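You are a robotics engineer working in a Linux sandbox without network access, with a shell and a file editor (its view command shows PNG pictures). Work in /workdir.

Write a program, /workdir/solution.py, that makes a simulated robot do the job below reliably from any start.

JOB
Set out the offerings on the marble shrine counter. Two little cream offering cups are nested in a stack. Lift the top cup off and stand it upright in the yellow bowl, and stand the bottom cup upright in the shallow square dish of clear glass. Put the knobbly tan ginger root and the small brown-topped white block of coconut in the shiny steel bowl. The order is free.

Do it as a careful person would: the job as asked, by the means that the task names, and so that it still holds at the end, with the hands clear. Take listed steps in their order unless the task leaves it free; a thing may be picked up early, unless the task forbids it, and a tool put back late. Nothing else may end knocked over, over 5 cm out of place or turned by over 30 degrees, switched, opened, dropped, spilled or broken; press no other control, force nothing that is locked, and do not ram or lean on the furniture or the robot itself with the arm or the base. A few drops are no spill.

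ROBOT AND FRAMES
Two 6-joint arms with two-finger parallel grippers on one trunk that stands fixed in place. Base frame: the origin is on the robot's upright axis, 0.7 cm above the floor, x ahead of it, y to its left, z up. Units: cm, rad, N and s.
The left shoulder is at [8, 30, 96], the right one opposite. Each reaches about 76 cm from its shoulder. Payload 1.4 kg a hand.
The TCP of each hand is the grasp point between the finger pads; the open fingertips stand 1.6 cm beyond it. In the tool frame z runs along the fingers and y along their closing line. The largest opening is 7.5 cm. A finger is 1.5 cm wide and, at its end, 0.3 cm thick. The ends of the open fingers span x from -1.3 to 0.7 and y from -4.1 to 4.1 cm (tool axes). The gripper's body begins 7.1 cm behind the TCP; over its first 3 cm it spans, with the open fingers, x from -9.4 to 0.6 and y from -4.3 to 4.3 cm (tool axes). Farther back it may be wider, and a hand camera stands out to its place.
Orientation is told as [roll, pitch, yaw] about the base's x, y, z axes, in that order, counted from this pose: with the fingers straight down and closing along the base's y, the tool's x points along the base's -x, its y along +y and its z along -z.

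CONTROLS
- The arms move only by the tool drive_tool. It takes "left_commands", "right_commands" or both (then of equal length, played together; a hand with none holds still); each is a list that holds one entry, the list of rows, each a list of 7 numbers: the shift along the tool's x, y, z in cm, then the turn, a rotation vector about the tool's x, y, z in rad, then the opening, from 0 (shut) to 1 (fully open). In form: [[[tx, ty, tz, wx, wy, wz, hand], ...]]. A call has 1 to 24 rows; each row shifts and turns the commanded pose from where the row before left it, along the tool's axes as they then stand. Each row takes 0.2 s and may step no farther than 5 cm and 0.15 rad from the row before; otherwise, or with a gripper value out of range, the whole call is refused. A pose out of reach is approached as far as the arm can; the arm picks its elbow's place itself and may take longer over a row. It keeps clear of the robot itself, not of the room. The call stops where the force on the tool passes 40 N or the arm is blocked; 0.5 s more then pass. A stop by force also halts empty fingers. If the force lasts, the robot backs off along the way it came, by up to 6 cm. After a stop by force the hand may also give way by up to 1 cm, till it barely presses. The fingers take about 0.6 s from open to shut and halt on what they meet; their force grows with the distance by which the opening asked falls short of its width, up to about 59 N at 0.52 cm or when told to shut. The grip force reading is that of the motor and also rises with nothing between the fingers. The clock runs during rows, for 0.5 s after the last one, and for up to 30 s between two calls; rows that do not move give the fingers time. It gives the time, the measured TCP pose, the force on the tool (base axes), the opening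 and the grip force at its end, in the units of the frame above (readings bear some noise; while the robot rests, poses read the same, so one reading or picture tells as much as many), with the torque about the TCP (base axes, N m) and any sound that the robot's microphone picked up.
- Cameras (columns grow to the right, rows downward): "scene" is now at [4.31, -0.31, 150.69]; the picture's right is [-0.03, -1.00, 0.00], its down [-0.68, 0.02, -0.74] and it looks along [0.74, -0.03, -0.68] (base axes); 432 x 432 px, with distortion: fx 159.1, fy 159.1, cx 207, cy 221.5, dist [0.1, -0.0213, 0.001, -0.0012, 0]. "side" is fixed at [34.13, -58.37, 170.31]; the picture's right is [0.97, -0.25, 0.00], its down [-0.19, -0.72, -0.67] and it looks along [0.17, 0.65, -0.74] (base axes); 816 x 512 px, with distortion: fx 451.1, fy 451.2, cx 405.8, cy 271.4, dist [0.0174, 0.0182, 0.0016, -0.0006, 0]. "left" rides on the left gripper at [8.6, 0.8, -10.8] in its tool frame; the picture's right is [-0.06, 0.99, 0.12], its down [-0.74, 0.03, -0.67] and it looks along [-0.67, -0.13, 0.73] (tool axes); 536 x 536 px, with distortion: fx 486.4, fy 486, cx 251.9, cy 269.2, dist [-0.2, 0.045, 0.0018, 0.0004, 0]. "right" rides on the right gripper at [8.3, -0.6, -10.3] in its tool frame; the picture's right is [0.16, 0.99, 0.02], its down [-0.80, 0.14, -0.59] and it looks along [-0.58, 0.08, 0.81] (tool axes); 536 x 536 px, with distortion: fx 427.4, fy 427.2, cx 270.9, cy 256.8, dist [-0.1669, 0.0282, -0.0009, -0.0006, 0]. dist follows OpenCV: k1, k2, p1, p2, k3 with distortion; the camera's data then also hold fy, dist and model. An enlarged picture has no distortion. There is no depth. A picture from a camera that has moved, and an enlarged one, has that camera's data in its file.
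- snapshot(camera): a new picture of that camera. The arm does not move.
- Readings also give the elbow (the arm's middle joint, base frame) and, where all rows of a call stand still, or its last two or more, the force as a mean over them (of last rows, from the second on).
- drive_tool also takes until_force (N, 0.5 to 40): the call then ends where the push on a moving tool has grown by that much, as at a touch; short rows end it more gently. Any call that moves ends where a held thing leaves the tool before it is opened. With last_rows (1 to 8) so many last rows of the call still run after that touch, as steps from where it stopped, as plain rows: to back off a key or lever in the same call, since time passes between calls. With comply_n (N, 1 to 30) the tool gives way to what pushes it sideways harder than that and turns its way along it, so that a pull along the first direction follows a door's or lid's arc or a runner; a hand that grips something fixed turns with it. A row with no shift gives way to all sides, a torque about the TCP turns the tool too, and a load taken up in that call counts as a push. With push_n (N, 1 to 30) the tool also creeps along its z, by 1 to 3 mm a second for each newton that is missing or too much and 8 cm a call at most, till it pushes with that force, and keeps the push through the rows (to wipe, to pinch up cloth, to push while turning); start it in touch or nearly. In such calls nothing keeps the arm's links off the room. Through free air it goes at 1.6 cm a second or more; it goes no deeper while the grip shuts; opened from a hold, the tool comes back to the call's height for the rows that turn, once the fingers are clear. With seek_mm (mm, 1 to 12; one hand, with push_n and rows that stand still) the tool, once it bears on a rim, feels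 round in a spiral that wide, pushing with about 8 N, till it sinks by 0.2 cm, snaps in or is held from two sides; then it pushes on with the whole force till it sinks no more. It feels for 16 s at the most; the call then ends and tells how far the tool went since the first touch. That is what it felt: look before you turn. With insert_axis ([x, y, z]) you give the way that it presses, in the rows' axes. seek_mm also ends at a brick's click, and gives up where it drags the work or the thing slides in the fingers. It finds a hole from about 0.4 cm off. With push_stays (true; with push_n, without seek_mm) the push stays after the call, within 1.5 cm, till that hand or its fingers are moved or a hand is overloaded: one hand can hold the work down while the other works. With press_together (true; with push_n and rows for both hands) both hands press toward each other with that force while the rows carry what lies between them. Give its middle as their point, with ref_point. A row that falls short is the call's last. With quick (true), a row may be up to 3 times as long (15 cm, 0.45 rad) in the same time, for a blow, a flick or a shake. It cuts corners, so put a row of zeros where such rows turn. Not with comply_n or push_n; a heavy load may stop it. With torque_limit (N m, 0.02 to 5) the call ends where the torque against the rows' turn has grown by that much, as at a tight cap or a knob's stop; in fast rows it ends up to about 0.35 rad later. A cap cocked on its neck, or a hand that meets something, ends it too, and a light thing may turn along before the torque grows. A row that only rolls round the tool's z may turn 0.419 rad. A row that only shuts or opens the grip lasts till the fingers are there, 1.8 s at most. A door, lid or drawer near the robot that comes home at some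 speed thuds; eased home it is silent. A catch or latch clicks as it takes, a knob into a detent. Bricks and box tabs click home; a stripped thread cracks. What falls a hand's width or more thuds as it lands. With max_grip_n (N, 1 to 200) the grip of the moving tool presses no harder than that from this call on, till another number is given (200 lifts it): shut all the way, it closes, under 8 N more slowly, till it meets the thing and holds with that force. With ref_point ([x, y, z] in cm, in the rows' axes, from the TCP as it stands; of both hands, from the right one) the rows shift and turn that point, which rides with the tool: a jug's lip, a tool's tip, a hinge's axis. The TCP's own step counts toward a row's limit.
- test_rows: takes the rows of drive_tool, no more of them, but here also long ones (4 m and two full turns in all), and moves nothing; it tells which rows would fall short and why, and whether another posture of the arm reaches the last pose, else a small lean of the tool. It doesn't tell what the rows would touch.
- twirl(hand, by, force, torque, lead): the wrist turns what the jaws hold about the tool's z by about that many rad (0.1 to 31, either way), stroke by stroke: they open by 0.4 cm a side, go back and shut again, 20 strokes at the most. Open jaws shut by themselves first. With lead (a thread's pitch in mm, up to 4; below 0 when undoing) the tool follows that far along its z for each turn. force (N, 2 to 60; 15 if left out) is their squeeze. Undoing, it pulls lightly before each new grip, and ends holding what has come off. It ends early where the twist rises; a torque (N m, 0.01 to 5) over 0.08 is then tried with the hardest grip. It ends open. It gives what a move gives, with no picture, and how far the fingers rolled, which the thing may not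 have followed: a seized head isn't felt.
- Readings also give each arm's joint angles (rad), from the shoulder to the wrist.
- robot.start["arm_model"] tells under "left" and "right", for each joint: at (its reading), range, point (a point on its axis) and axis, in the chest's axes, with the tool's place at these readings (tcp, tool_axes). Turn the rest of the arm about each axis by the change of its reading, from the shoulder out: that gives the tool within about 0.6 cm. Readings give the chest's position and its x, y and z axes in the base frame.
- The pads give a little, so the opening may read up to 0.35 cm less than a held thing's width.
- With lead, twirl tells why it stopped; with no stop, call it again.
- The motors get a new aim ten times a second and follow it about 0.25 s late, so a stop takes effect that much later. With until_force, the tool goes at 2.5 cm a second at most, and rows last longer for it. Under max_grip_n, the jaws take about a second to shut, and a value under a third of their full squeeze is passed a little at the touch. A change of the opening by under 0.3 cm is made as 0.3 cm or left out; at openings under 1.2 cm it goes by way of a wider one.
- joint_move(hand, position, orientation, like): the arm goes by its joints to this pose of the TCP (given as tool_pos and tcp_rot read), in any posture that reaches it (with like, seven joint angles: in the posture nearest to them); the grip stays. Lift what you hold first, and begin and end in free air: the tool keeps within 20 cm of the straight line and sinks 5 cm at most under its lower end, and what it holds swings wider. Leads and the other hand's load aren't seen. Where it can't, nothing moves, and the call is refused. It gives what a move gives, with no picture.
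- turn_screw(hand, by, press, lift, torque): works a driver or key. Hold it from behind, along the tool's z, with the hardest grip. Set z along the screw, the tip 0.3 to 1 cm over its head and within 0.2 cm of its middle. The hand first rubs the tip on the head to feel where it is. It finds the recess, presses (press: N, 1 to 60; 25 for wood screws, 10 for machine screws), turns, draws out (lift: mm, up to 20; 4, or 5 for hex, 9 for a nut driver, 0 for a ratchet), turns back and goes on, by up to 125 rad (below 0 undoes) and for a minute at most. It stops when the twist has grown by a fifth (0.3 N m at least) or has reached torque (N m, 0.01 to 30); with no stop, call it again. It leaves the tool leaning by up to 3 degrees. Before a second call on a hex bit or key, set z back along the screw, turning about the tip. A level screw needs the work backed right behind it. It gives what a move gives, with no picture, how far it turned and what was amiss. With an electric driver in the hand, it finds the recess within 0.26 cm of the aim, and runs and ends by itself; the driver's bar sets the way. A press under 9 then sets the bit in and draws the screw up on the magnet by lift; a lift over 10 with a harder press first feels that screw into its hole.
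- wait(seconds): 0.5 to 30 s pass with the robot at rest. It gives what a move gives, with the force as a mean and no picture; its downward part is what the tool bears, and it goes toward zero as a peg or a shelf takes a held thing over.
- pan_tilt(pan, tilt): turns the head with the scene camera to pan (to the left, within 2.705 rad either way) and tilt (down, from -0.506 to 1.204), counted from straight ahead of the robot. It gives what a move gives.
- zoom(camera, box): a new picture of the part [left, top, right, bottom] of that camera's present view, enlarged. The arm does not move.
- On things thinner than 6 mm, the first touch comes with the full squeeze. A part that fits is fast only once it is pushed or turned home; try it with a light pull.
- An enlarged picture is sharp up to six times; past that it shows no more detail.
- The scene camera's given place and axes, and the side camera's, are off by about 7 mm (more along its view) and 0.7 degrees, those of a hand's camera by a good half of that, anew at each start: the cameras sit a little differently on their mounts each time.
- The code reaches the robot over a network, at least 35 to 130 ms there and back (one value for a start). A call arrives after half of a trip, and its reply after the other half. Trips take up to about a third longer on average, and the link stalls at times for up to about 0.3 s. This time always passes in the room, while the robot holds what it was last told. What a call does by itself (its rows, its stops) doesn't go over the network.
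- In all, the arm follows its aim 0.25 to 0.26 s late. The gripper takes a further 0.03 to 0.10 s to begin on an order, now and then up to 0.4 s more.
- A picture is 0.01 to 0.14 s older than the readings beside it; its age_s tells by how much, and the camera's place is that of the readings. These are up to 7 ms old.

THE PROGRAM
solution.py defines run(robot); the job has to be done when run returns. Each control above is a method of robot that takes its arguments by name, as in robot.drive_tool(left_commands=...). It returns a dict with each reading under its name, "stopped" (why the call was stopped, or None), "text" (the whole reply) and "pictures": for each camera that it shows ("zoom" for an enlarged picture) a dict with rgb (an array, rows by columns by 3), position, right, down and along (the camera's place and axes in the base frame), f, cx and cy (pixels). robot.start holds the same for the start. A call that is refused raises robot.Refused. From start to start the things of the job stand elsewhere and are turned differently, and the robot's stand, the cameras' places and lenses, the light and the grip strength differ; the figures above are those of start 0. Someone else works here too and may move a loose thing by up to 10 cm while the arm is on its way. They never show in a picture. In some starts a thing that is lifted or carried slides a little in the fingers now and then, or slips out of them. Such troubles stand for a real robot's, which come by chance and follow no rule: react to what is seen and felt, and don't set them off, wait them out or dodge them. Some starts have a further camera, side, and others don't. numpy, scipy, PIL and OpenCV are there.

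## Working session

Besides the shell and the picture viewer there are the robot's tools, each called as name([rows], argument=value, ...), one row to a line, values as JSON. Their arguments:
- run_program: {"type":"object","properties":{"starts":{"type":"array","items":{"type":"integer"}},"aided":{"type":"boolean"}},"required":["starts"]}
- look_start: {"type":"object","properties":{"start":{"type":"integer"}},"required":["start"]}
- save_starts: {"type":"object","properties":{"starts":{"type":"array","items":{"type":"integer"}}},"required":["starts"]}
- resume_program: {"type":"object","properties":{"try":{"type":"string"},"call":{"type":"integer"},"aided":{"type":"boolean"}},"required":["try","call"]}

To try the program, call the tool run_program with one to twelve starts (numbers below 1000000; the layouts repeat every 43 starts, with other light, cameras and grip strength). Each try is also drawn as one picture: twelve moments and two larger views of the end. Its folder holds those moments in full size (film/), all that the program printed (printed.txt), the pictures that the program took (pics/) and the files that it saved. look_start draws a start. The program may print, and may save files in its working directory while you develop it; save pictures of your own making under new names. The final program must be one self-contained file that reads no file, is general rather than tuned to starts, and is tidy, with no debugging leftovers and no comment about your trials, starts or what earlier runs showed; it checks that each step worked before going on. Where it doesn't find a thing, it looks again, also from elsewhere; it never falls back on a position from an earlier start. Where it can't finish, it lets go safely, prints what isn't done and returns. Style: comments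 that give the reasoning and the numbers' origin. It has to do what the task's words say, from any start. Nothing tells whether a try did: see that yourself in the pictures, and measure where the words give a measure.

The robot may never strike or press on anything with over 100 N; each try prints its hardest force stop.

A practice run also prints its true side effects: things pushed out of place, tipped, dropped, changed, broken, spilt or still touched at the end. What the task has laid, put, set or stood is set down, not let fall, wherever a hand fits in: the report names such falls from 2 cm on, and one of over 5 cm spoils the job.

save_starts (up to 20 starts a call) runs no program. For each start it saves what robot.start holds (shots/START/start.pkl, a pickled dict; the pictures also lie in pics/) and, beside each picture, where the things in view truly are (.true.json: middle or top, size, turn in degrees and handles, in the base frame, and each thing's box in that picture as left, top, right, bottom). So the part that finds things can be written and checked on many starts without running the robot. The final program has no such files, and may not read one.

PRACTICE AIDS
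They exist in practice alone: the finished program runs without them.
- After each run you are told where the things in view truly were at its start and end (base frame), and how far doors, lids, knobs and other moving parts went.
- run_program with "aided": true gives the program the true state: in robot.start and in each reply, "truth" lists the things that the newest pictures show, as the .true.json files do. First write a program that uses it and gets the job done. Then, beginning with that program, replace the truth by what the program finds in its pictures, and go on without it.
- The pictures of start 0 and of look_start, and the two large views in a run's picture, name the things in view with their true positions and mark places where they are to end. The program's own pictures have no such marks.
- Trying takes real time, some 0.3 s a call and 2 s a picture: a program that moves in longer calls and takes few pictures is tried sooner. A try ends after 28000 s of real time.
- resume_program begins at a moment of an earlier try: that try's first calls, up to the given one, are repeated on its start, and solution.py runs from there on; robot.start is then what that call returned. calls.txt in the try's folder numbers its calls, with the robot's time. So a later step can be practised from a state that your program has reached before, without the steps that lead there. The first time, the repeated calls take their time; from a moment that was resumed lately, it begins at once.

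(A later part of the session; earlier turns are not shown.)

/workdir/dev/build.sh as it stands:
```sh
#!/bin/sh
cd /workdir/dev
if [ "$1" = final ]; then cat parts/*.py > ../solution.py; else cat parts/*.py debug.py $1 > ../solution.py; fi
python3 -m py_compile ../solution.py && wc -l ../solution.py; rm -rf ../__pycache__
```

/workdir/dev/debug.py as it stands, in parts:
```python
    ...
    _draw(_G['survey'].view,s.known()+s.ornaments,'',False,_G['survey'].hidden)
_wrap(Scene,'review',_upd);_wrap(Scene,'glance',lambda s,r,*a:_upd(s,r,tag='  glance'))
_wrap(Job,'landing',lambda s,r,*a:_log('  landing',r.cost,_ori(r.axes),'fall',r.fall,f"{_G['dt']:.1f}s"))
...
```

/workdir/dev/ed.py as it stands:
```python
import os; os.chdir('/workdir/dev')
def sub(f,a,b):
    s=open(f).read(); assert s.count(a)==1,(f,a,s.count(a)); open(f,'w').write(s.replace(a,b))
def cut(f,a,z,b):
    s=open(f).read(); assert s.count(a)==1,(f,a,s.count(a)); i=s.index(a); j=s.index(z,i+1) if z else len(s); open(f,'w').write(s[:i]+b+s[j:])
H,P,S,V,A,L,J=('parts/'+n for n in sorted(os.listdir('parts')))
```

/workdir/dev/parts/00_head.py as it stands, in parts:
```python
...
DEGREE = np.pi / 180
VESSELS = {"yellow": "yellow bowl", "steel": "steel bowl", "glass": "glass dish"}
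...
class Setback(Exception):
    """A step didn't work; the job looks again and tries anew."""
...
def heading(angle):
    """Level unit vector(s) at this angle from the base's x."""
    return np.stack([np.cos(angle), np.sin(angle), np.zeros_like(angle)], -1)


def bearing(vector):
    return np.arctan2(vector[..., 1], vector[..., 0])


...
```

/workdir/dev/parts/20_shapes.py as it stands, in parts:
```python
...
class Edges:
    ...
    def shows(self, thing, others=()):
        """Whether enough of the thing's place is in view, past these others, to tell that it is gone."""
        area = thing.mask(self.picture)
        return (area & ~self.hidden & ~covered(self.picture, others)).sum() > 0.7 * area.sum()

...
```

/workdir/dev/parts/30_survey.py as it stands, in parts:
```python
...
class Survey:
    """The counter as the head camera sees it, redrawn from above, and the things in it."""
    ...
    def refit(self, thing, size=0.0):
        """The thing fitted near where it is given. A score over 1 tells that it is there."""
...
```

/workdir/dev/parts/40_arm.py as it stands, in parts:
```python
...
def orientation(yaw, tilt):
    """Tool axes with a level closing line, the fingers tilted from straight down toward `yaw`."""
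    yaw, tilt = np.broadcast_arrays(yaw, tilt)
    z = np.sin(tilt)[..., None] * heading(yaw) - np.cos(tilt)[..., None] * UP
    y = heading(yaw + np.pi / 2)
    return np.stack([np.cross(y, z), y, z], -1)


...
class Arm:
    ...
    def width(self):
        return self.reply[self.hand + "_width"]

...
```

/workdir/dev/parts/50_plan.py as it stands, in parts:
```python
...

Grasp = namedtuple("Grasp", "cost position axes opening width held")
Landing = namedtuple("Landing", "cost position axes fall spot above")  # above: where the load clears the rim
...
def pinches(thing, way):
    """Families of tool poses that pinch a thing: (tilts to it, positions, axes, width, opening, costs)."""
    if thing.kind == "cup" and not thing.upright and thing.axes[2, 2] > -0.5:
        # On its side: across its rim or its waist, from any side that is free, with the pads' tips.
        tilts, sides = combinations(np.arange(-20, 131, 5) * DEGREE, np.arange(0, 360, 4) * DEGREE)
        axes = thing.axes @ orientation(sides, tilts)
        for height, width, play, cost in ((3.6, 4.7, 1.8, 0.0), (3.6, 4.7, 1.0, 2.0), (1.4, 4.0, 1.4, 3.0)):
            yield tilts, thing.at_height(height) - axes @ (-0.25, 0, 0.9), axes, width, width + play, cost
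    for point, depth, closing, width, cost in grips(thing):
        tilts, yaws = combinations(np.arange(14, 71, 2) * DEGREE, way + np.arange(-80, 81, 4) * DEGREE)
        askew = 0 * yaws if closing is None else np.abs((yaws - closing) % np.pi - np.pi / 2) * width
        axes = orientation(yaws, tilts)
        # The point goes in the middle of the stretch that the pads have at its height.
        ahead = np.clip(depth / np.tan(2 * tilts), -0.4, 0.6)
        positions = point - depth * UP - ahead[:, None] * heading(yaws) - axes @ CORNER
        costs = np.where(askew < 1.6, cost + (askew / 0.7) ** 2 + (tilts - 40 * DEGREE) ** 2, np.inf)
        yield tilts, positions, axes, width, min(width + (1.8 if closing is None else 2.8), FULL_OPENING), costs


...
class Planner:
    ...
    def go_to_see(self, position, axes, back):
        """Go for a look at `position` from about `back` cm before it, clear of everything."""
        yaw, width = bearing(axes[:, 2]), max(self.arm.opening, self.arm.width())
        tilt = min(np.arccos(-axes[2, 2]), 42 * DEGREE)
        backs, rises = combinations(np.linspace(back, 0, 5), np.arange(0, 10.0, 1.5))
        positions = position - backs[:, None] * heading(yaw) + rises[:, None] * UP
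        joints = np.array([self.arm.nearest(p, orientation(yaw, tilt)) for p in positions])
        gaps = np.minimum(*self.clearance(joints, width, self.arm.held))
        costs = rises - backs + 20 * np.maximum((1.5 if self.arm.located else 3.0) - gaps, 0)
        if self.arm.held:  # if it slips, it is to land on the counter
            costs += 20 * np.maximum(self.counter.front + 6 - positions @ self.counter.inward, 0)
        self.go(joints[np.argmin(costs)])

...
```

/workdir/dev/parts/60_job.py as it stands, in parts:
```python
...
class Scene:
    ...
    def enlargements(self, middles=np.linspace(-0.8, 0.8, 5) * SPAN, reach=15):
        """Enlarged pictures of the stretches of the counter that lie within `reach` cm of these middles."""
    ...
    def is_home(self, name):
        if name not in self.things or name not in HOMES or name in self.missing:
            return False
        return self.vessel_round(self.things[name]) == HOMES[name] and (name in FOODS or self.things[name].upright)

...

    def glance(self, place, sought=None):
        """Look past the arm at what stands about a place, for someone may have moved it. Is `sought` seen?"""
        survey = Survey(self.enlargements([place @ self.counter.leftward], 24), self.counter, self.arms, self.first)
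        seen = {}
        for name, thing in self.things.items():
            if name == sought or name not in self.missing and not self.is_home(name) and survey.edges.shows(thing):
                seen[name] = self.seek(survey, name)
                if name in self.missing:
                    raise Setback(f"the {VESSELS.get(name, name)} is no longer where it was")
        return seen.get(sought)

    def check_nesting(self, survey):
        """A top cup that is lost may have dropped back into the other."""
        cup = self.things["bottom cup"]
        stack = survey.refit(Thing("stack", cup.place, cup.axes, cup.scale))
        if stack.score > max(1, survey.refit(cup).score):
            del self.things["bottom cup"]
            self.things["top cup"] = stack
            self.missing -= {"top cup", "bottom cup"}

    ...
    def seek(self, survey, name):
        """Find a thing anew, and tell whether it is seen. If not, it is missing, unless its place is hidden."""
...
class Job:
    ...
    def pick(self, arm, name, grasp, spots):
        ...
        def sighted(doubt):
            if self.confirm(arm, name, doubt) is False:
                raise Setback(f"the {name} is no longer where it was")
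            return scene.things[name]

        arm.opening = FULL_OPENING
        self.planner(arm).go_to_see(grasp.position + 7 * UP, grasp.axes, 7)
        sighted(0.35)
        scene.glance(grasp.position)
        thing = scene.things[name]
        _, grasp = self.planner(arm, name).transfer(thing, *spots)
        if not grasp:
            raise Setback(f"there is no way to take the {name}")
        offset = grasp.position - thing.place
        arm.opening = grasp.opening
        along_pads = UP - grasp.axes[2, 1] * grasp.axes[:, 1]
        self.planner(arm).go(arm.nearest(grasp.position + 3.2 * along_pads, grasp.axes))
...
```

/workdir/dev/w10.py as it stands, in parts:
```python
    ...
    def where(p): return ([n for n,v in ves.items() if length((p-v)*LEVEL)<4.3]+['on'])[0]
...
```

```bash
cd /workdir/dev && cat > e.py <<'EOF'
from ed import *
cut(J,'    def glance(self','    def check_nesting','''    def glance(self, place, sought=None, but=None):
        """Look past the arm at what stands about a place, for someone may have moved it. Is `sought` seen?"""
        survey = Survey(self.enlargements([place @ self.counter.leftward], 24), self.counter, self.arms, self.first)
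        seen = {}
        for name, thing in self.things.items():
            watched = name not in (but, *self.missing) and not self.is_home(name) and survey.edges.shows(thing)
            # The arm's shadow weakens an outline, so here three quarters of the usual score will do.
            if name == sought or watched and survey.refit(thing).score < 0.75:
                seen[name] = self.seek(survey, name)
                if name in self.missing:
                    raise Setback(f"the {VESSELS.get(name, name)} is no longer where it was")
        return seen.get(sought)

''')
sub(J,'scene.glance(grasp.position)','scene.glance(grasp.position, but=name)')
sub(L,'''        axes = thing.axes @ orientation(sides, tilts)
        for height''','''        axes = thing.axes @ orientation(sides, tilts)
        slants = np.arccos(-axes[:, 2, 2].clip(-1, 1))
        costs = np.where(slants < STEEPEST, 3 * (slants - 30 * DEGREE) ** 2, np.inf)
        for height''')
sub(L,'axes, width, width + play, cost\n','axes, width, width + play, cost + costs\n')
sub(L,'np.arange(14, 71, 2) * DEGREE, way','np.arange(14 * DEGREE, FLATTEST, 2 * DEGREE), way')
sub(L,'slants < STEEPEST','slants < FLATTEST')
sub(L,'''Grasp = namedtuple''','''FLATTEST = 71 * DEGREE  # tilted farther from straight down, a hand at a low thing sees no marble
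Grasp = namedtuple''')
sub(L,'''        yaw, width = bearing(axes[:, 2]), max(self.arm.opening, self.arm.width())
        tilt = min(np.arccos(-axes[2, 2]), 42 * DEGREE)
''','''        yaw, width = bearing(axes[:, 1]) - np.pi / 2, max(self.arm.opening, self.arm.width())
        tilt = np.clip(np.arctan2(axes[:, 2] @ heading(yaw), -axes[2, 2]), 14 * DEGREE, 42 * DEGREE)
''')
EOF
python3 e.py && sh build.sh
```

```text
1688 ../solution.py
```

run_program(starts=[17,18,19,21,24,25,26,27,28,29], aided=true)

```text
start 17: the program crashed; ended at 34 s after 11 calls; force stops 0; side effects: none; picture: runs/021_start17/film.png
truly, at the start (base frame, cm): offering cup middle [53.5, -3.2, 98.6], turned 177.0 degrees; yellow dish middle [50.3, -15.1, 98.7], turned 7.0 degrees; offering cup middle [53.5, -3.2, 97.4], turned 177.0 degrees; glass ashtray middle [54.3, -32.3, 96.9], turned 111.0 degrees; fresh ginger root middle [59.7, 31.0, 96.7], turned -143.0 degrees; weighing bowl middle [68.5, 15.6, 98.4], turned 170.0 degrees; dried coconut piece middle [51.8, 35.3, 96.4], turned 138.0 degrees; incense bowl middle [60.3, 54.4, 100.2], turned 175.0 degrees; pagoda ornament middle [71.6, 32.2, 108.5], turned 155.0 degrees; pagoda ornament middle [72.6, -30.2, 110.8], turned -177.0 degrees
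truly, at the end (base frame, cm): offering cup middle [53.5, -3.2, 98.6], turned 177.0 degrees; yellow dish middle [50.3, -15.1, 98.7], turned 7.0 degrees; offering cup middle [53.5, -3.2, 97.4], turned 177.0 degrees; glass ashtray middle [54.3, -32.3, 96.9], turned 111.0 degrees; fresh ginger root middle [59.7, 31.0, 96.7], turned -143.0 degrees; weighing bowl middle [68.5, 15.6, 98.4], turned 170.0 degrees; dried coconut piece middle [51.8, 35.3, 96.4], turned 138.0 degrees; pagoda ornament middle [72.6, -30.2, 110.8], turned -177.0 degrees
Traceback (most recent call last):
  File "solution.py", line 1686, in run
    try: _run(_Spy(robot))
         ~~~~^^^^^^^^^^^^^
  File "solution.py", line 1599, in run
    Job(robot).work()
    ~~~~~~~~~~~~~~~^^
  File "solution.py", line 1589, in work
    self.move(name)
    ~~~~~~~~~^^^^^^
  File "solution.py", line 1520, in move
    self.pick(arm, name, grasp, halt or scene.spots_in_home(name, arm))
    ~~~~~~~~~^^^^^^^^^^^^^^^^^^^^^^^^^^^^^^^^^^^^^^^^^^^^^^^^^^^^^^^^^^
  File "solution.py", line 1413, in pick
    scene.glance(grasp.position, but=name)
    ~~~~~~~~~~~~^^^^^^^^^^^^^^^^^^^^^^^^^^
  File "solution.py", line 1621, in g
    t0=_tm.process_time();r=f(self,*a,**k);_G['dt']=_tm.process_time()-t0;after(self,r,*a,**k);return r
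                                                                          ~~~~~^^^^^^^^^^^^^^^
TypeError: <lambda>() got an unexpected keyword argument 'but'

start 18: the program crashed; ended at 28 s after 11 calls; force stops 0; side effects: none; picture: runs/021_start18/film.png
truly, at the start (base frame, cm): offering cup middle [50.4, -9.1, 97.1], turned 180.0 degrees; yellow dish middle [60.0, -16.1, 97.2], turned -176.0 degrees; offering cup middle [50.4, -9.1, 95.9], turned 180.0 degrees; glass ashtray middle [53.6, -31.0, 95.4], turned 9.0 degrees; fresh ginger root middle [50.7, 27.1, 95.2], turned -97.0 degrees; weighing bowl middle [61.5, -0.1, 96.9], turned -172.0 degrees; dried coconut piece middle [58.5, 29.4, 94.9], turned 124.0 degrees; incense bowl middle [56.1, 46.7, 98.6], turned -178.0 degrees; pagoda ornament middle [69.8, -35.1, 109.1], turned -179.0 degrees; pagoda ornament middle [70.6, 33.5, 105.6], turned -160.0 degrees
truly, at the end (base frame, cm): offering cup middle [50.4, -9.1, 97.1], turned 180.0 degrees; yellow dish middle [60.0, -16.1, 97.2], turned -176.0 degrees; offering cup middle [50.4, -9.1, 95.9], turned 180.0 degrees; glass ashtray middle [53.6, -31.0, 95.4], turned 9.0 degrees; fresh ginger root middle [50.7, 27.1, 95.2], turned -97.0 degrees; weighing bowl middle [61.5, -0.1, 96.9], turned -172.0 degrees; dried coconut piece middle [58.5, 29.4, 94.9], turned 124.0 degrees; pagoda ornament middle [69.8, -35.1, 109.1], turned -179.0 degrees
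Traceback (most recent call last):
  File "solution.py", line 1686, in run
    try: _run(_Spy(robot))
         ~~~~^^^^^^^^^^^^^
  File "solution.py", line 1599, in run
    Job(robot).work()
    ~~~~~~~~~~~~~~~^^
  File "solution.py", line 1589, in work
    self.move(name)
    ~~~~~~~~~^^^^^^
  File "solution.py", line 1520, in move
    self.pick(arm, name, grasp, halt or scene.spots_in_home(name, arm))
    ~~~~~~~~~^^^^^^^^^^^^^^^^^^^^^^^^^^^^^^^^^^^^^^^^^^^^^^^^^^^^^^^^^^
  File "solution.py", line 1413, in pick
    scene.glance(grasp.position, but=name)
    ~~~~~~~~~~~~^^^^^^^^^^^^^^^^^^^^^^^^^^
  File "solution.py", line 1621, in g
    t0=_tm.process_time();r=f(self,*a,**k);_G['dt']=_tm.process_time()-t0;after(self,r,*a,**k);return r
                                                                          ~~~~~^^^^^^^^^^^^^^^
TypeError: <lambda>() got an unexpected keyword argument 'but'

start 19: the program crashed; ended at 32 s after 11 calls; force stops 0; side effects: none; picture: runs/021_start19/film.png
truly, at the start (base frame, cm): offering cup middle [56.5, -1.1, 98.2], turned -174.0 degrees; yellow dish middle [65.2, -13.2, 98.3], turned -169.0 degrees; offering cup middle [56.5, -1.1, 97.0], turned -174.0 degrees; glass ashtray middle [64.6, -35.9, 96.5], turned 11.0 degrees; fresh ginger root middle [57.1, 42.1, 96.3], turned 168.0 degrees; weighing bowl middle [68.8, 16.5, 98.0], turned 10.0 degrees; dried coconut piece middle [55.4, 25.4, 96.0], turned -60.0 degrees; incense bowl middle [54.0, 57.1, 99.8], turned -169.0 degrees; pagoda ornament middle [76.6, -26.3, 110.1], turned 134.0 degrees; pagoda ornament middle [68.3, 36.5, 107.7], turned 178.0 degrees; pagoda ornament middle [77.1, -47.1, 115.9], turned 144.0 degrees
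truly, at the end (base frame, cm): offering cup middle [56.5, -1.1, 98.2], turned -174.0 degrees; yellow dish middle [65.2, -13.2, 98.3], turned -169.0 degrees; offering cup middle [56.5, -1.1, 97.0], turned -174.0 degrees; glass ashtray middle [64.6, -35.9, 96.5], turned 11.0 degrees; fresh ginger root middle [57.1, 42.1, 96.3], turned 168.0 degrees; weighing bowl middle [68.8, 16.5, 98.0], turned 10.0 degrees; dried coconut piece middle [55.4, 25.4, 96.0], turned -60.0 degrees; pagoda ornament middle [76.6, -26.3, 110.1], turned 134.0 degrees
Traceback (most recent call last):
  File "solution.py", line 1686, in run
    try: _run(_Spy(robot))
         ~~~~^^^^^^^^^^^^^
  File "solution.py", line 1599, in run
    Job(robot).work()
    ~~~~~~~~~~~~~~~^^
  File "solution.py", line 1589, in work
    self.move(name)
    ~~~~~~~~~^^^^^^
  File "solution.py", line 1520, in move
    self.pick(arm, name, grasp, halt or scene.spots_in_home(name, arm))
    ~~~~~~~~~^^^^^^^^^^^^^^^^^^^^^^^^^^^^^^^^^^^^^^^^^^^^^^^^^^^^^^^^^^
  File "solution.py", line 1413, in pick
    scene.glance(grasp.position, but=name)
    ~~~~~~~~~~~~^^^^^^^^^^^^^^^^^^^^^^^^^^
  File "solution.py", line 1621, in g
    t0=_tm.process_time();r=f(self,*a,**k);_G['dt']=_tm.process_time()-t0;after(self,r,*a,**k);return r
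                                                                          ~~~~~^^^^^^^^^^^^^^^
TypeError: <lambda>() got an unexpected keyword argument 'but'

start 21: the program crashed; ended at 32 s after 11 calls; force stops 0; side effects: none; picture: runs/021_start21/film.png
truly, at the start (base frame, cm): offering cup middle [59.6, -9.5, 98.4], turned 179.0 degrees; yellow dish middle [60.2, -22.4, 98.4], turned -143.0 degrees; offering cup middle [59.6, -9.5, 97.2], turned 179.0 degrees; glass ashtray middle [58.5, -39.3, 96.7], turned 167.0 degrees; fresh ginger root middle [68.8, 19.1, 96.5], turned 86.0 degrees; weighing bowl middle [68.2, 5.1, 98.2], turned -60.0 degrees; dried coconut piece middle [62.5, 28.1, 96.2], turned 49.0 degrees; incense bowl middle [64.2, 46.5, 99.9], turned 161.0 degrees; pagoda ornament middle [73.3, -29.7, 111.4], turned 146.0 degrees; pagoda ornament middle [75.9, 28.9, 107.5], turned 149.0 degrees
truly, at the end (base frame, cm): offering cup middle [59.6, -9.5, 98.4], turned 179.0 degrees; yellow dish middle [60.2, -22.4, 98.4], turned -143.0 degrees; offering cup middle [59.6, -9.5, 97.2], turned 179.0 degrees; glass ashtray middle [58.5, -39.3, 96.7], turned 167.0 degrees; fresh ginger root middle [68.8, 19.1, 96.5], turned 86.0 degrees; weighing bowl middle [68.2, 5.1, 98.2], turned -60.0 degrees; dried coconut piece middle [62.5, 28.1, 96.2], turned 49.0 degrees; pagoda ornament middle [73.3, -29.7, 111.4], turned 146.0 degrees
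Traceback (most recent call last):
  File "solution.py", line 1686, in run
    try: _run(_Spy(robot))
         ~~~~^^^^^^^^^^^^^
  File "solution.py", line 1599, in run
    Job(robot).work()
    ~~~~~~~~~~~~~~~^^
  File "solution.py", line 1589, in work
    self.move(name)
    ~~~~~~~~~^^^^^^
  File "solution.py", line 1520, in move
    self.pick(arm, name, grasp, halt or scene.spots_in_home(name, arm))
    ~~~~~~~~~^^^^^^^^^^^^^^^^^^^^^^^^^^^^^^^^^^^^^^^^^^^^^^^^^^^^^^^^^^
  File "solution.py", line 1413, in pick
    scene.glance(grasp.position, but=name)
    ~~~~~~~~~~~~^^^^^^^^^^^^^^^^^^^^^^^^^^
  File "solution.py", line 1621, in g
    t0=_tm.process_time();r=f(self,*a,**k);_G['dt']=_tm.process_time()-t0;after(self,r,*a,**k);return r
                                                                          ~~~~~^^^^^^^^^^^^^^^
TypeError: <lambda>() got an unexpected keyword argument 'but'

start 24: the program crashed; ended at 35 s after 11 calls; force stops 0; side effects: none; picture: runs/021_start24/film.png
truly, at the start (base frame, cm): offering cup middle [58.9, -4.8, 97.4], turned -173.0 degrees; yellow dish middle [61.0, -15.3, 97.5], turned -72.0 degrees; offering cup middle [58.9, -4.8, 96.3], turned -173.0 degrees; glass ashtray middle [65.7, -34.9, 95.8], turned 77.0 degrees; fresh ginger root middle [56.9, 24.5, 95.6], turned -65.0 degrees; weighing bowl middle [54.0, 9.5, 97.2], turned 108.0 degrees; dried coconut piece middle [49.6, 35.4, 95.3], turned 49.0 degrees; incense bowl middle [57.9, 52.1, 99.0], turned -166.0 degrees; pagoda ornament middle [70.5, 33.5, 106.8], turned -135.0 degrees; pagoda ornament middle [79.3, -19.8, 109.7], turned 155.0 degrees
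truly, at the end (base frame, cm): offering cup middle [58.9, -4.8, 97.4], turned -173.0 degrees; yellow dish middle [61.0, -15.3, 97.5], turned -72.0 degrees; offering cup middle [58.9, -4.8, 96.3], turned -173.0 degrees; glass ashtray middle [65.7, -34.9, 95.8], turned 77.0 degrees; fresh ginger root middle [56.9, 24.5, 95.6], turned -65.0 degrees; weighing bowl middle [54.0, 9.5, 97.2], turned 108.0 degrees; dried coconut piece middle [49.6, 35.4, 95.3], turned 49.0 degrees; pagoda ornament middle [79.3, -19.8, 109.7], turned 155.0 degrees; pagoda ornament middle [70.5, 33.5, 106.8], turned -135.0 degrees
Traceback (most recent call last):
  File "solution.py", line 1686, in run
    try: _run(_Spy(robot))
         ~~~~^^^^^^^^^^^^^
  File "solution.py", line 1599, in run
    Job(robot).work()
    ~~~~~~~~~~~~~~~^^
  File "solution.py", line 1589, in work
    self.move(name)
    ~~~~~~~~~^^^^^^
  File "solution.py", line 1520, in move
    self.pick(arm, name, grasp, halt or scene.spots_in_home(name, arm))
    ~~~~~~~~~^^^^^^^^^^^^^^^^^^^^^^^^^^^^^^^^^^^^^^^^^^^^^^^^^^^^^^^^^^
  File "solution.py", line 1413, in pick
    scene.glance(grasp.position, but=name)
    ~~~~~~~~~~~~^^^^^^^^^^^^^^^^^^^^^^^^^^
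  File "solution.py", line 1621, in g
    t0=_tm.process_time();r=f(self,*a,**k);_G['dt']=_tm.process_time()-t0;after(self,r,*a,**k);return r
                                                                          ~~~~~^^^^^^^^^^^^^^^
TypeError: <lambda>() got an unexpected keyword argument 'but'

start 25: the program crashed; ended at 32 s after 11 calls; force stops 0; side effects: none; picture: runs/021_start25/film.png
truly, at the start (base frame, cm): offering cup middle [54.7, 0.8, 98.9], turned -175.0 degrees; yellow dish middle [55.5, -12.5, 99.0], turned 123.0 degrees; offering cup middle [54.7, 0.8, 97.8], turned -175.0 degrees; glass ashtray middle [70.3, -32.4, 97.3], turned 179.0 degrees; fresh ginger root middle [50.2, 36.7, 97.1], turned -75.0 degrees; weighing bowl middle [59.2, 13.0, 98.8], turned 18.0 degrees; dried coconut piece middle [59.2, 34.4, 96.8], turned -84.0 degrees; incense bowl middle [54.0, 59.1, 100.5], turned 155.0 degrees; pagoda ornament middle [70.8, 36.0, 107.4], turned -179.0 degrees
truly, at the end (base frame, cm): offering cup middle [54.7, 0.8, 98.9], turned -175.0 degrees; yellow dish middle [55.5, -12.5, 99.0], turned 123.0 degrees; offering cup middle [54.7, 0.8, 97.8], turned -175.0 degrees; glass ashtray middle [70.3, -32.4, 97.3], turned 179.0 degrees; fresh ginger root middle [50.2, 36.7, 97.1], turned -75.0 degrees; weighing bowl middle [59.2, 13.0, 98.8], turned 18.0 degrees; dried coconut piece middle [59.2, 34.4, 96.8], turned -84.0 degrees; pagoda ornament middle [75.7, -15.2, 111.3], turned 146.0 degrees
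Traceback (most recent call last):
  File "solution.py", line 1686, in run
    try: _run(_Spy(robot))
         ~~~~^^^^^^^^^^^^^
  File "solution.py", line 1599, in run
    Job(robot).work()
    ~~~~~~~~~~~~~~~^^
  File "solution.py", line 1589, in work
    self.move(name)
    ~~~~~~~~~^^^^^^
  File "solution.py", line 1520, in move
    self.pick(arm, name, grasp, halt or scene.spots_in_home(name, arm))
    ~~~~~~~~~^^^^^^^^^^^^^^^^^^^^^^^^^^^^^^^^^^^^^^^^^^^^^^^^^^^^^^^^^^
  File "solution.py", line 1413, in pick
    scene.glance(grasp.position, but=name)
    ~~~~~~~~~~~~^^^^^^^^^^^^^^^^^^^^^^^^^^
  File "solution.py", line 1621, in g
    t0=_tm.process_time();r=f(self,*a,**k);_G['dt']=_tm.process_time()-t0;after(self,r,*a,**k);return r
                                                                          ~~~~~^^^^^^^^^^^^^^^
TypeError: <lambda>() got an unexpected keyword argument 'but'

start 26: the program crashed; ended at 28 s after 11 calls; force stops 0; side effects: none; picture: runs/021_start26/film.png
truly, at the start (base frame, cm): offering cup middle [54.4, -0.7, 98.0], turned -177.0 degrees; yellow dish middle [56.3, -12.0, 98.0], turned 135.0 degrees; offering cup middle [54.4, -0.7, 96.8], turned -177.0 degrees; glass ashtray middle [58.7, -35.2, 96.3], turned 80.0 degrees; fresh ginger root middle [47.0, 21.8, 96.1], turned 93.0 degrees; weighing bowl middle [67.5, 8.5, 97.8], turned 27.0 degrees; dried coconut piece middle [57.0, 45.8, 95.8], turned 178.0 degrees; incense bowl middle [57.1, 56.6, 99.5], turned 172.0 degrees; pagoda ornament middle [69.9, 35.1, 106.9], turned -176.0 degrees; pagoda ornament middle [73.1, -26.9, 109.4], turned -165.0 degrees
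truly, at the end (base frame, cm): offering cup middle [54.4, -0.7, 98.0], turned -177.0 degrees; yellow dish middle [56.3, -12.0, 98.0], turned 135.0 degrees; offering cup middle [54.4, -0.7, 96.8], turned -177.0 degrees; glass ashtray middle [58.7, -35.2, 96.3], turned 80.0 degrees; fresh ginger root middle [47.0, 21.8, 96.1], turned 93.0 degrees; weighing bowl middle [67.5, 8.5, 97.8], turned 27.0 degrees; dried coconut piece middle [57.0, 45.8, 95.8], turned 178.0 degrees; pagoda ornament middle [73.1, -26.9, 109.4], turned -165.0 degrees
Traceback (most recent call last):
  File "solution.py", line 1686, in run
    try: _run(_Spy(robot))
         ~~~~^^^^^^^^^^^^^
  File "solution.py", line 1599, in run
    Job(robot).work()
    ~~~~~~~~~~~~~~~^^
  File "solution.py", line 1589, in work
    self.move(name)
    ~~~~~~~~~^^^^^^
  File "solution.py", line 1520, in move
    self.pick(arm, name, grasp, halt or scene.spots_in_home(name, arm))
    ~~~~~~~~~^^^^^^^^^^^^^^^^^^^^^^^^^^^^^^^^^^^^^^^^^^^^^^^^^^^^^^^^^^
  File "solution.py", line 1413, in pick
    scene.glance(grasp.position, but=name)
    ~~~~~~~~~~~~^^^^^^^^^^^^^^^^^^^^^^^^^^
  File "solution.py", line 1621, in g
    t0=_tm.process_time();r=f(self,*a,**k);_G['dt']=_tm.process_time()-t0;after(self,r,*a,**k);return r
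                                                                          ~~~~~^^^^^^^^^^^^^^^
TypeError: <lambda>() got an unexpected keyword argument 'but'

start 27: the program crashed; ended at 31 s after 11 calls; force stops 0; side effects: none; picture: runs/021_start27/film.png
truly, at the start (base frame, cm): offering cup middle [38.9, 11.1, 98.8], turned -180.0 degrees; yellow dish middle [41.1, -5.5, 98.8], turned 60.0 degrees; offering cup middle [38.9, 11.1, 97.6], turned -180.0 degrees; glass ashtray middle [37.1, -22.7, 97.0], turned 167.0 degrees; fresh ginger root middle [49.1, 54.7, 96.9], turned -67.0 degrees; weighing bowl middle [52.3, 16.2, 98.6], turned -90.0 degrees; dried coconut piece middle [49.0, 41.5, 96.6], turned 33.0 degrees; offering vase middle [41.9, -60.9, 104.7], turned 127.0 degrees; pagoda ornament middle [58.2, 49.3, 107.4], turned -180.0 degrees; pagoda ornament middle [56.6, -38.0, 114.8], turned 139.0 degrees; incense bowl middle [42.6, 67.3, 100.3], turned -176.0 degrees; pagoda ornament middle [59.1, -70.7, 119.5], turned -180.0 degrees; pagoda ornament middle [56.7, -16.7, 110.9], turned -150.0 degrees
truly, at the end (base frame, cm): offering cup middle [38.9, 11.1, 98.8], turned -180.0 degrees; yellow dish middle [41.1, -5.5, 98.8], turned 60.0 degrees; offering cup middle [38.9, 11.1, 97.6], turned -180.0 degrees; glass ashtray middle [37.1, -22.7, 97.0], turned 167.0 degrees; fresh ginger root middle [49.1, 54.7, 96.9], turned -67.0 degrees; weighing bowl middle [52.3, 16.2, 98.6], turned -90.0 degrees; dried coconut piece middle [49.0, 41.5, 96.6], turned 33.0 degrees; pagoda ornament middle [56.7, -16.7, 110.9], turned -150.0 degrees; pagoda ornament middle [56.6, -38.0, 114.8], turned 139.0 degrees; pagoda ornament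 middle [58.2, 49.3, 107.4], turned -180.0 degrees
Traceback (most recent call last):
  File "solution.py", line 1686, in run
    try: _run(_Spy(robot))
         ~~~~^^^^^^^^^^^^^
  File "solution.py", line 1599, in run
    Job(robot).work()
    ~~~~~~~~~~~~~~~^^
  File "solution.py", line 1589, in work
    self.move(name)
    ~~~~~~~~~^^^^^^
  File "solution.py", line 1520, in move
    self.pick(arm, name, grasp, halt or scene.spots_in_home(name, arm))
    ~~~~~~~~~^^^^^^^^^^^^^^^^^^^^^^^^^^^^^^^^^^^^^^^^^^^^^^^^^^^^^^^^^^
  File "solution.py", line 1413, in pick
    scene.glance(grasp.position, but=name)
    ~~~~~~~~~~~~^^^^^^^^^^^^^^^^^^^^^^^^^^
  File "solution.py", line 1621, in g
    t0=_tm.process_time();r=f(self,*a,**k);_G['dt']=_tm.process_time()-t0;after(self,r,*a,**k);return r
                                                                          ~~~~~^^^^^^^^^^^^^^^
TypeError: <lambda>() got an unexpected keyword argument 'but'

start 28: the program crashed; ended at 35 s after 11 calls; force stops 0; side effects: none; picture: runs/021_start28/film.png
truly, at the start (base frame, cm): offering cup middle [57.8, 1.3, 97.2], turned -179.0 degrees; yellow dish middle [63.0, -18.5, 97.3], turned -89.0 degrees; offering cup middle [57.8, 1.3, 96.0], turned -179.0 degrees; glass ashtray middle [55.4, -33.4, 95.5], turned 65.0 degrees; fresh ginger root middle [54.5, 23.3, 95.3], turned 98.0 degrees; weighing bowl middle [74.2, 17.0, 97.0], turned 26.0 degrees; dried coconut piece middle [53.1, 34.4, 95.0], turned -53.0 degrees; incense bowl middle [61.3, 58.6, 98.7], turned 156.0 degrees
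truly, at the end (base frame, cm): offering cup middle [57.8, 1.3, 97.2], turned -179.0 degrees; yellow dish middle [63.0, -18.5, 97.3], turned -89.0 degrees; offering cup middle [57.8, 1.3, 96.0], turned -179.0 degrees; glass ashtray middle [55.4, -33.4, 95.5], turned 65.0 degrees; fresh ginger root middle [54.5, 23.3, 95.3], turned 98.0 degrees; weighing bowl middle [74.2, 17.0, 97.0], turned 26.0 degrees; dried coconut piece middle [53.1, 34.4, 95.0], turned -53.0 degrees; pagoda ornament middle [77.2, -23.8, 110.3], turned -152.0 degrees
Traceback (most recent call last):
  File "solution.py", line 1686, in run
    try: _run(_Spy(robot))
         ~~~~^^^^^^^^^^^^^
  File "solution.py", line 1599, in run
    Job(robot).work()
    ~~~~~~~~~~~~~~~^^
  File "solution.py", line 1589, in work
    self.move(name)
    ~~~~~~~~~^^^^^^
  File "solution.py", line 1520, in move
    self.pick(arm, name, grasp, halt or scene.spots_in_home(name, arm))
    ~~~~~~~~~^^^^^^^^^^^^^^^^^^^^^^^^^^^^^^^^^^^^^^^^^^^^^^^^^^^^^^^^^^
  File "solution.py", line 1413, in pick
    scene.glance(grasp.position, but=name)
    ~~~~~~~~~~~~^^^^^^^^^^^^^^^^^^^^^^^^^^
  File "solution.py", line 1621, in g
    t0=_tm.process_time();r=f(self,*a,**k);_G['dt']=_tm.process_time()-t0;after(self,r,*a,**k);return r
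                                                                          ~~~~~^^^^^^^^^^^^^^^
TypeError: <lambda>() got an unexpected keyword argument 'but'

start 29: the program crashed; ended at 33 s after 11 calls; force stops 0; side effects: none; picture: runs/021_start29/film.png
truly, at the start (base frame, cm): offering cup middle [54.9, -11.6, 98.3], turned 179.0 degrees; yellow dish middle [66.7, -18.9, 98.4], turned 12.0 degrees; offering cup middle [54.9, -11.6, 97.1], turned 179.0 degrees; glass ashtray middle [54.9, -33.4, 96.7], turned -70.0 degrees; fresh ginger root middle [60.5, 28.2, 96.4], turned -21.0 degrees; weighing bowl middle [54.8, 1.5, 98.1], turned 137.0 degrees; dried coconut piece middle [66.3, 15.9, 96.1], turned 59.0 degrees; incense bowl middle [60.7, 44.4, 99.9], turned -153.0 degrees
truly, at the end (base frame, cm): offering cup middle [54.9, -11.6, 98.3], turned 179.0 degrees; yellow dish middle [66.7, -18.9, 98.4], turned 12.0 degrees; offering cup middle [54.9, -11.6, 97.1], turned 179.0 degrees; glass ashtray middle [54.9, -33.4, 96.7], turned -70.0 degrees; fresh ginger root middle [60.5, 28.2, 96.4], turned -21.0 degrees; weighing bowl middle [54.8, 1.5, 98.1], turned 137.0 degrees; dried coconut piece middle [66.3, 15.9, 96.1], turned 59.0 degrees; pagoda ornament middle [72.8, -39.3, 109.2], turned -155.0 degrees
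Traceback (most recent call last):
  File "solution.py", line 1686, in run
    try: _run(_Spy(robot))
         ~~~~^^^^^^^^^^^^^
  File "solution.py", line 1599, in run
    Job(robot).work()
    ~~~~~~~~~~~~~~~^^
  File "solution.py", line 1589, in work
    self.move(name)
    ~~~~~~~~~^^^^^^
  File "solution.py", line 1520, in move
    self.pick(arm, name, grasp, halt or scene.spots_in_home(name, arm))
    ~~~~~~~~~^^^^^^^^^^^^^^^^^^^^^^^^^^^^^^^^^^^^^^^^^^^^^^^^^^^^^^^^^^
  File "solution.py", line 1413, in pick
    scene.glance(grasp.position, but=name)
    ~~~~~~~~~~~~^^^^^^^^^^^^^^^^^^^^^^^^^^
  File "solution.py", line 1621, in g
    t0=_tm.process_time();r=f(self,*a,**k);_G['dt']=_tm.process_time()-t0;after(self,r,*a,**k);return r
                                                                          ~~~~~^^^^^^^^^^^^^^^
TypeError: <lambda>() got an unexpected keyword argument 'but'
```

```bash
cd /workdir/dev && sed -i "s/_wrap(Scene,'glance',lambda s,r,\*a:/_wrap(Scene,'glance',lambda s,r,*a,**k:/" debug.py && sh build.sh && rm -rf ../runs/021_*
```

```text
1688 ../solution.py
```

run_program(starts=[17])

```text
start 17: the program ran to its end; ended at 287 s after 165 calls; force stops 0; side effects: fresh ginger root was let fall 2 cm into its place; picture: runs/022_start17/film.png
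truly, at the start (base frame, cm): offering cup middle [53.5, -3.2, 98.6], turned 177.0 degrees; yellow dish middle [50.3, -15.1, 98.7], turned 7.0 degrees; offering cup middle [53.5, -3.2, 97.4], turned 177.0 degrees; glass ashtray middle [54.3, -32.3, 96.9], turned 111.0 degrees; fresh ginger root middle [59.7, 31.0, 96.7], turned -143.0 degrees; weighing bowl middle [68.5, 15.6, 98.4], turned 170.0 degrees; dried coconut piece middle [51.8, 35.3, 96.4], turned 138.0 degrees; incense bowl middle [60.3, 54.4, 100.2], turned 175.0 degrees; pagoda ornament middle [71.6, 32.2, 108.5], turned 155.0 degrees; pagoda ornament middle [72.6, -30.2, 110.8], turned -177.0 degrees
truly, at the end (base frame, cm): offering cup middle [50.1, -15.2, 97.8], turned 162.0 degrees; yellow dish middle [50.3, -15.1, 98.7], turned 7.0 degrees; offering cup middle [54.5, -32.1, 98.3], turned 177.0 degrees; glass ashtray middle [54.3, -32.3, 96.9], turned 111.0 degrees; fresh ginger root middle [67.7, 13.9, 97.1], turned 161.0 degrees; weighing bowl middle [68.7, 15.6, 98.4], turned 170.0 degrees; dried coconut piece middle [70.7, 17.5, 97.6], turned 136.0 degrees
Moving the top cup: the load slipped out of the right hand.
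Moving the bottom cup: the load slipped out of the right hand.
```

```bash
cd /workdir/dev && grep -n -B14 -A3 "slipped" ../runs/022_start17/log.txt | cut -c1-190
```

```text
7- 11   34.3 transfer right stack reach 53 0.23 grasp 0.00 yaw 29 tilt 40 4.70 0.0s
8- 13   37.1   look r reg [ 0.39  0.27 -0.48] [ 1.28 -0.2  -2.18]
9- 13   37.1   confirm top cup 0.64 [0.05 0.01 0.01]
10- 15   39.9   settle [ 0.05  0.1  -0.06] trim [-3 -4 -3 -2  3  0] F [-4.1, -1.5, -4.4]
11- 16   39.9   look r reg [ 0.28  0.23 -0.63] [ 1.17 -0.35 -2.07]
12- 16   39.9   confirm top cup 0.61 [ 0.03  0.04 -0.06]
13- 17   42.3   grip 0.00 -> 4.54 25.80
14- 18   43.1   settle [-0.16 -0.16 -0.05] trim [-3 -4 -3 -2  3  0] F [-6.5, -4.0, -3.7]
15- 20   46.8    part 0.39 [0.28 0.28 0.14]
16- 20   46.8    part 0.56 [-0.19 -0.02 -0.04]
17- 20   46.8   settle [-0.16 -0.16 -0.04] trim [-3 -4 -3 -2  3  0] F [-4.6, -2.6, -3.4]
18- 22   50.6    part 0.45 [-0.37 -0.17 -0.05]
19- 22   50.6    part 0.25 [-0.78 -0.35 -0.08]
20- 23   53.7 STOPPED stopped in row 5 (right hand): the held thing left the tool; the commanded pose is now the measured one
21: 23   53.7 PRINT Moving the top cup: the load slipped out of the right hand.
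22- 30   58.7 survey |yel 50.5,-15.0 1.64 |ste 68.5,15.7 1.43 |gla 54.8,-32.1 1.34 |gin 59.7,31.2 1.44 |coc 51.9,35.4 1.34 |top 53.6,-3.4 1.40 1.0s
23- 30   58.7 transfer left ginger reach 52 3.86 grasp 0.71 yaw 37 tilt 36 3.00 1.5s
24- 30   58.7 transfer right ginger reach 79 none 0.0s
--
97-115  190.6 survey |yel 50.4,-15.0 1.59 |ste 68.7,15.7 1.40 |gla 54.8,-32.1 1.35 |gin 69.9,17.2 0.53H |coc 69.7,13.7 0.55H |top 50.0,-15.1 1.50H |bot 53.5,-3.4 1.28 15.8s
98-115  190.6 transfer left cup reach 56 none 0.2s
99-115  190.6 transfer right cup reach 52 0.08 grasp 0.06 yaw -3 tilt 38 4.70 0.1s
100-117  211.3   look r reg [ 0.19  0.42 -0.5 ] [ 1.1  -0.37 -2.19]
101-117  211.3   confirm bottom cup 0.50 [ 0.07  0.02 -0.08]
102-118  211.3   glance |yel 50.4,-15.0 1.59 |ste 68.7,15.7 1.40 |gla 54.8,-32.1 1.35 |gin 69.9,17.2 0.53H |coc 69.7,13.7 0.55H |top 50.0,-15.1 1.50H |bot 53.5,-3.4 0.50 0.3s
103-118  211.3 transfer right cup reach 52 0.07 grasp 0.06 yaw -3 tilt 38 4.70 0.1s
104-120  214.1   look r reg [ 0.3   0.43 -0.56] [ 1.13 -0.42 -2.06]
105-120  214.1   confirm bottom cup 0.62 [-0.07 -0.01 -0.05]
106-127  221.2   settle [ 0.01  0.1  -0.04] trim [  3  14 -16   9  -4  -5] F [4.1, 2.3, 2.9]
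107-128  221.2   look r reg [ 0.33  0.34 -0.6 ] [ 1.16 -0.41 -2.02]
108-128  221.2   confirm bottom cup 0.66 [-0.02 -0.02 -0.04]
109-129  223.4   grip 0.00 -> 4.49 31.80
110-130  226.3 STOPPED stopped in row 5 (right hand): the held thing left the tool; the commanded pose is now the measured one
111:130  226.3 PRINT Moving the bottom cup: the load slipped out of the right hand.
112-137  232.0 survey |yel 50.5,-15.0 1.58 |ste 68.7,15.7 1.40 |gla 54.8,-32.1 1.33 |gin 69.9,17.2 0.53H |coc 69.7,13.7 0.55H |top 50.0,-15.1 1.50H |bot 53.7,-3.3 1.27 19.8s
113-137  232.0 transfer left cup reach 56 none 0.2s
114-137  232.0 transfer right cup reach 53 0.03 grasp 0.06 yaw -3 tilt 38 4.70 0.1s
```

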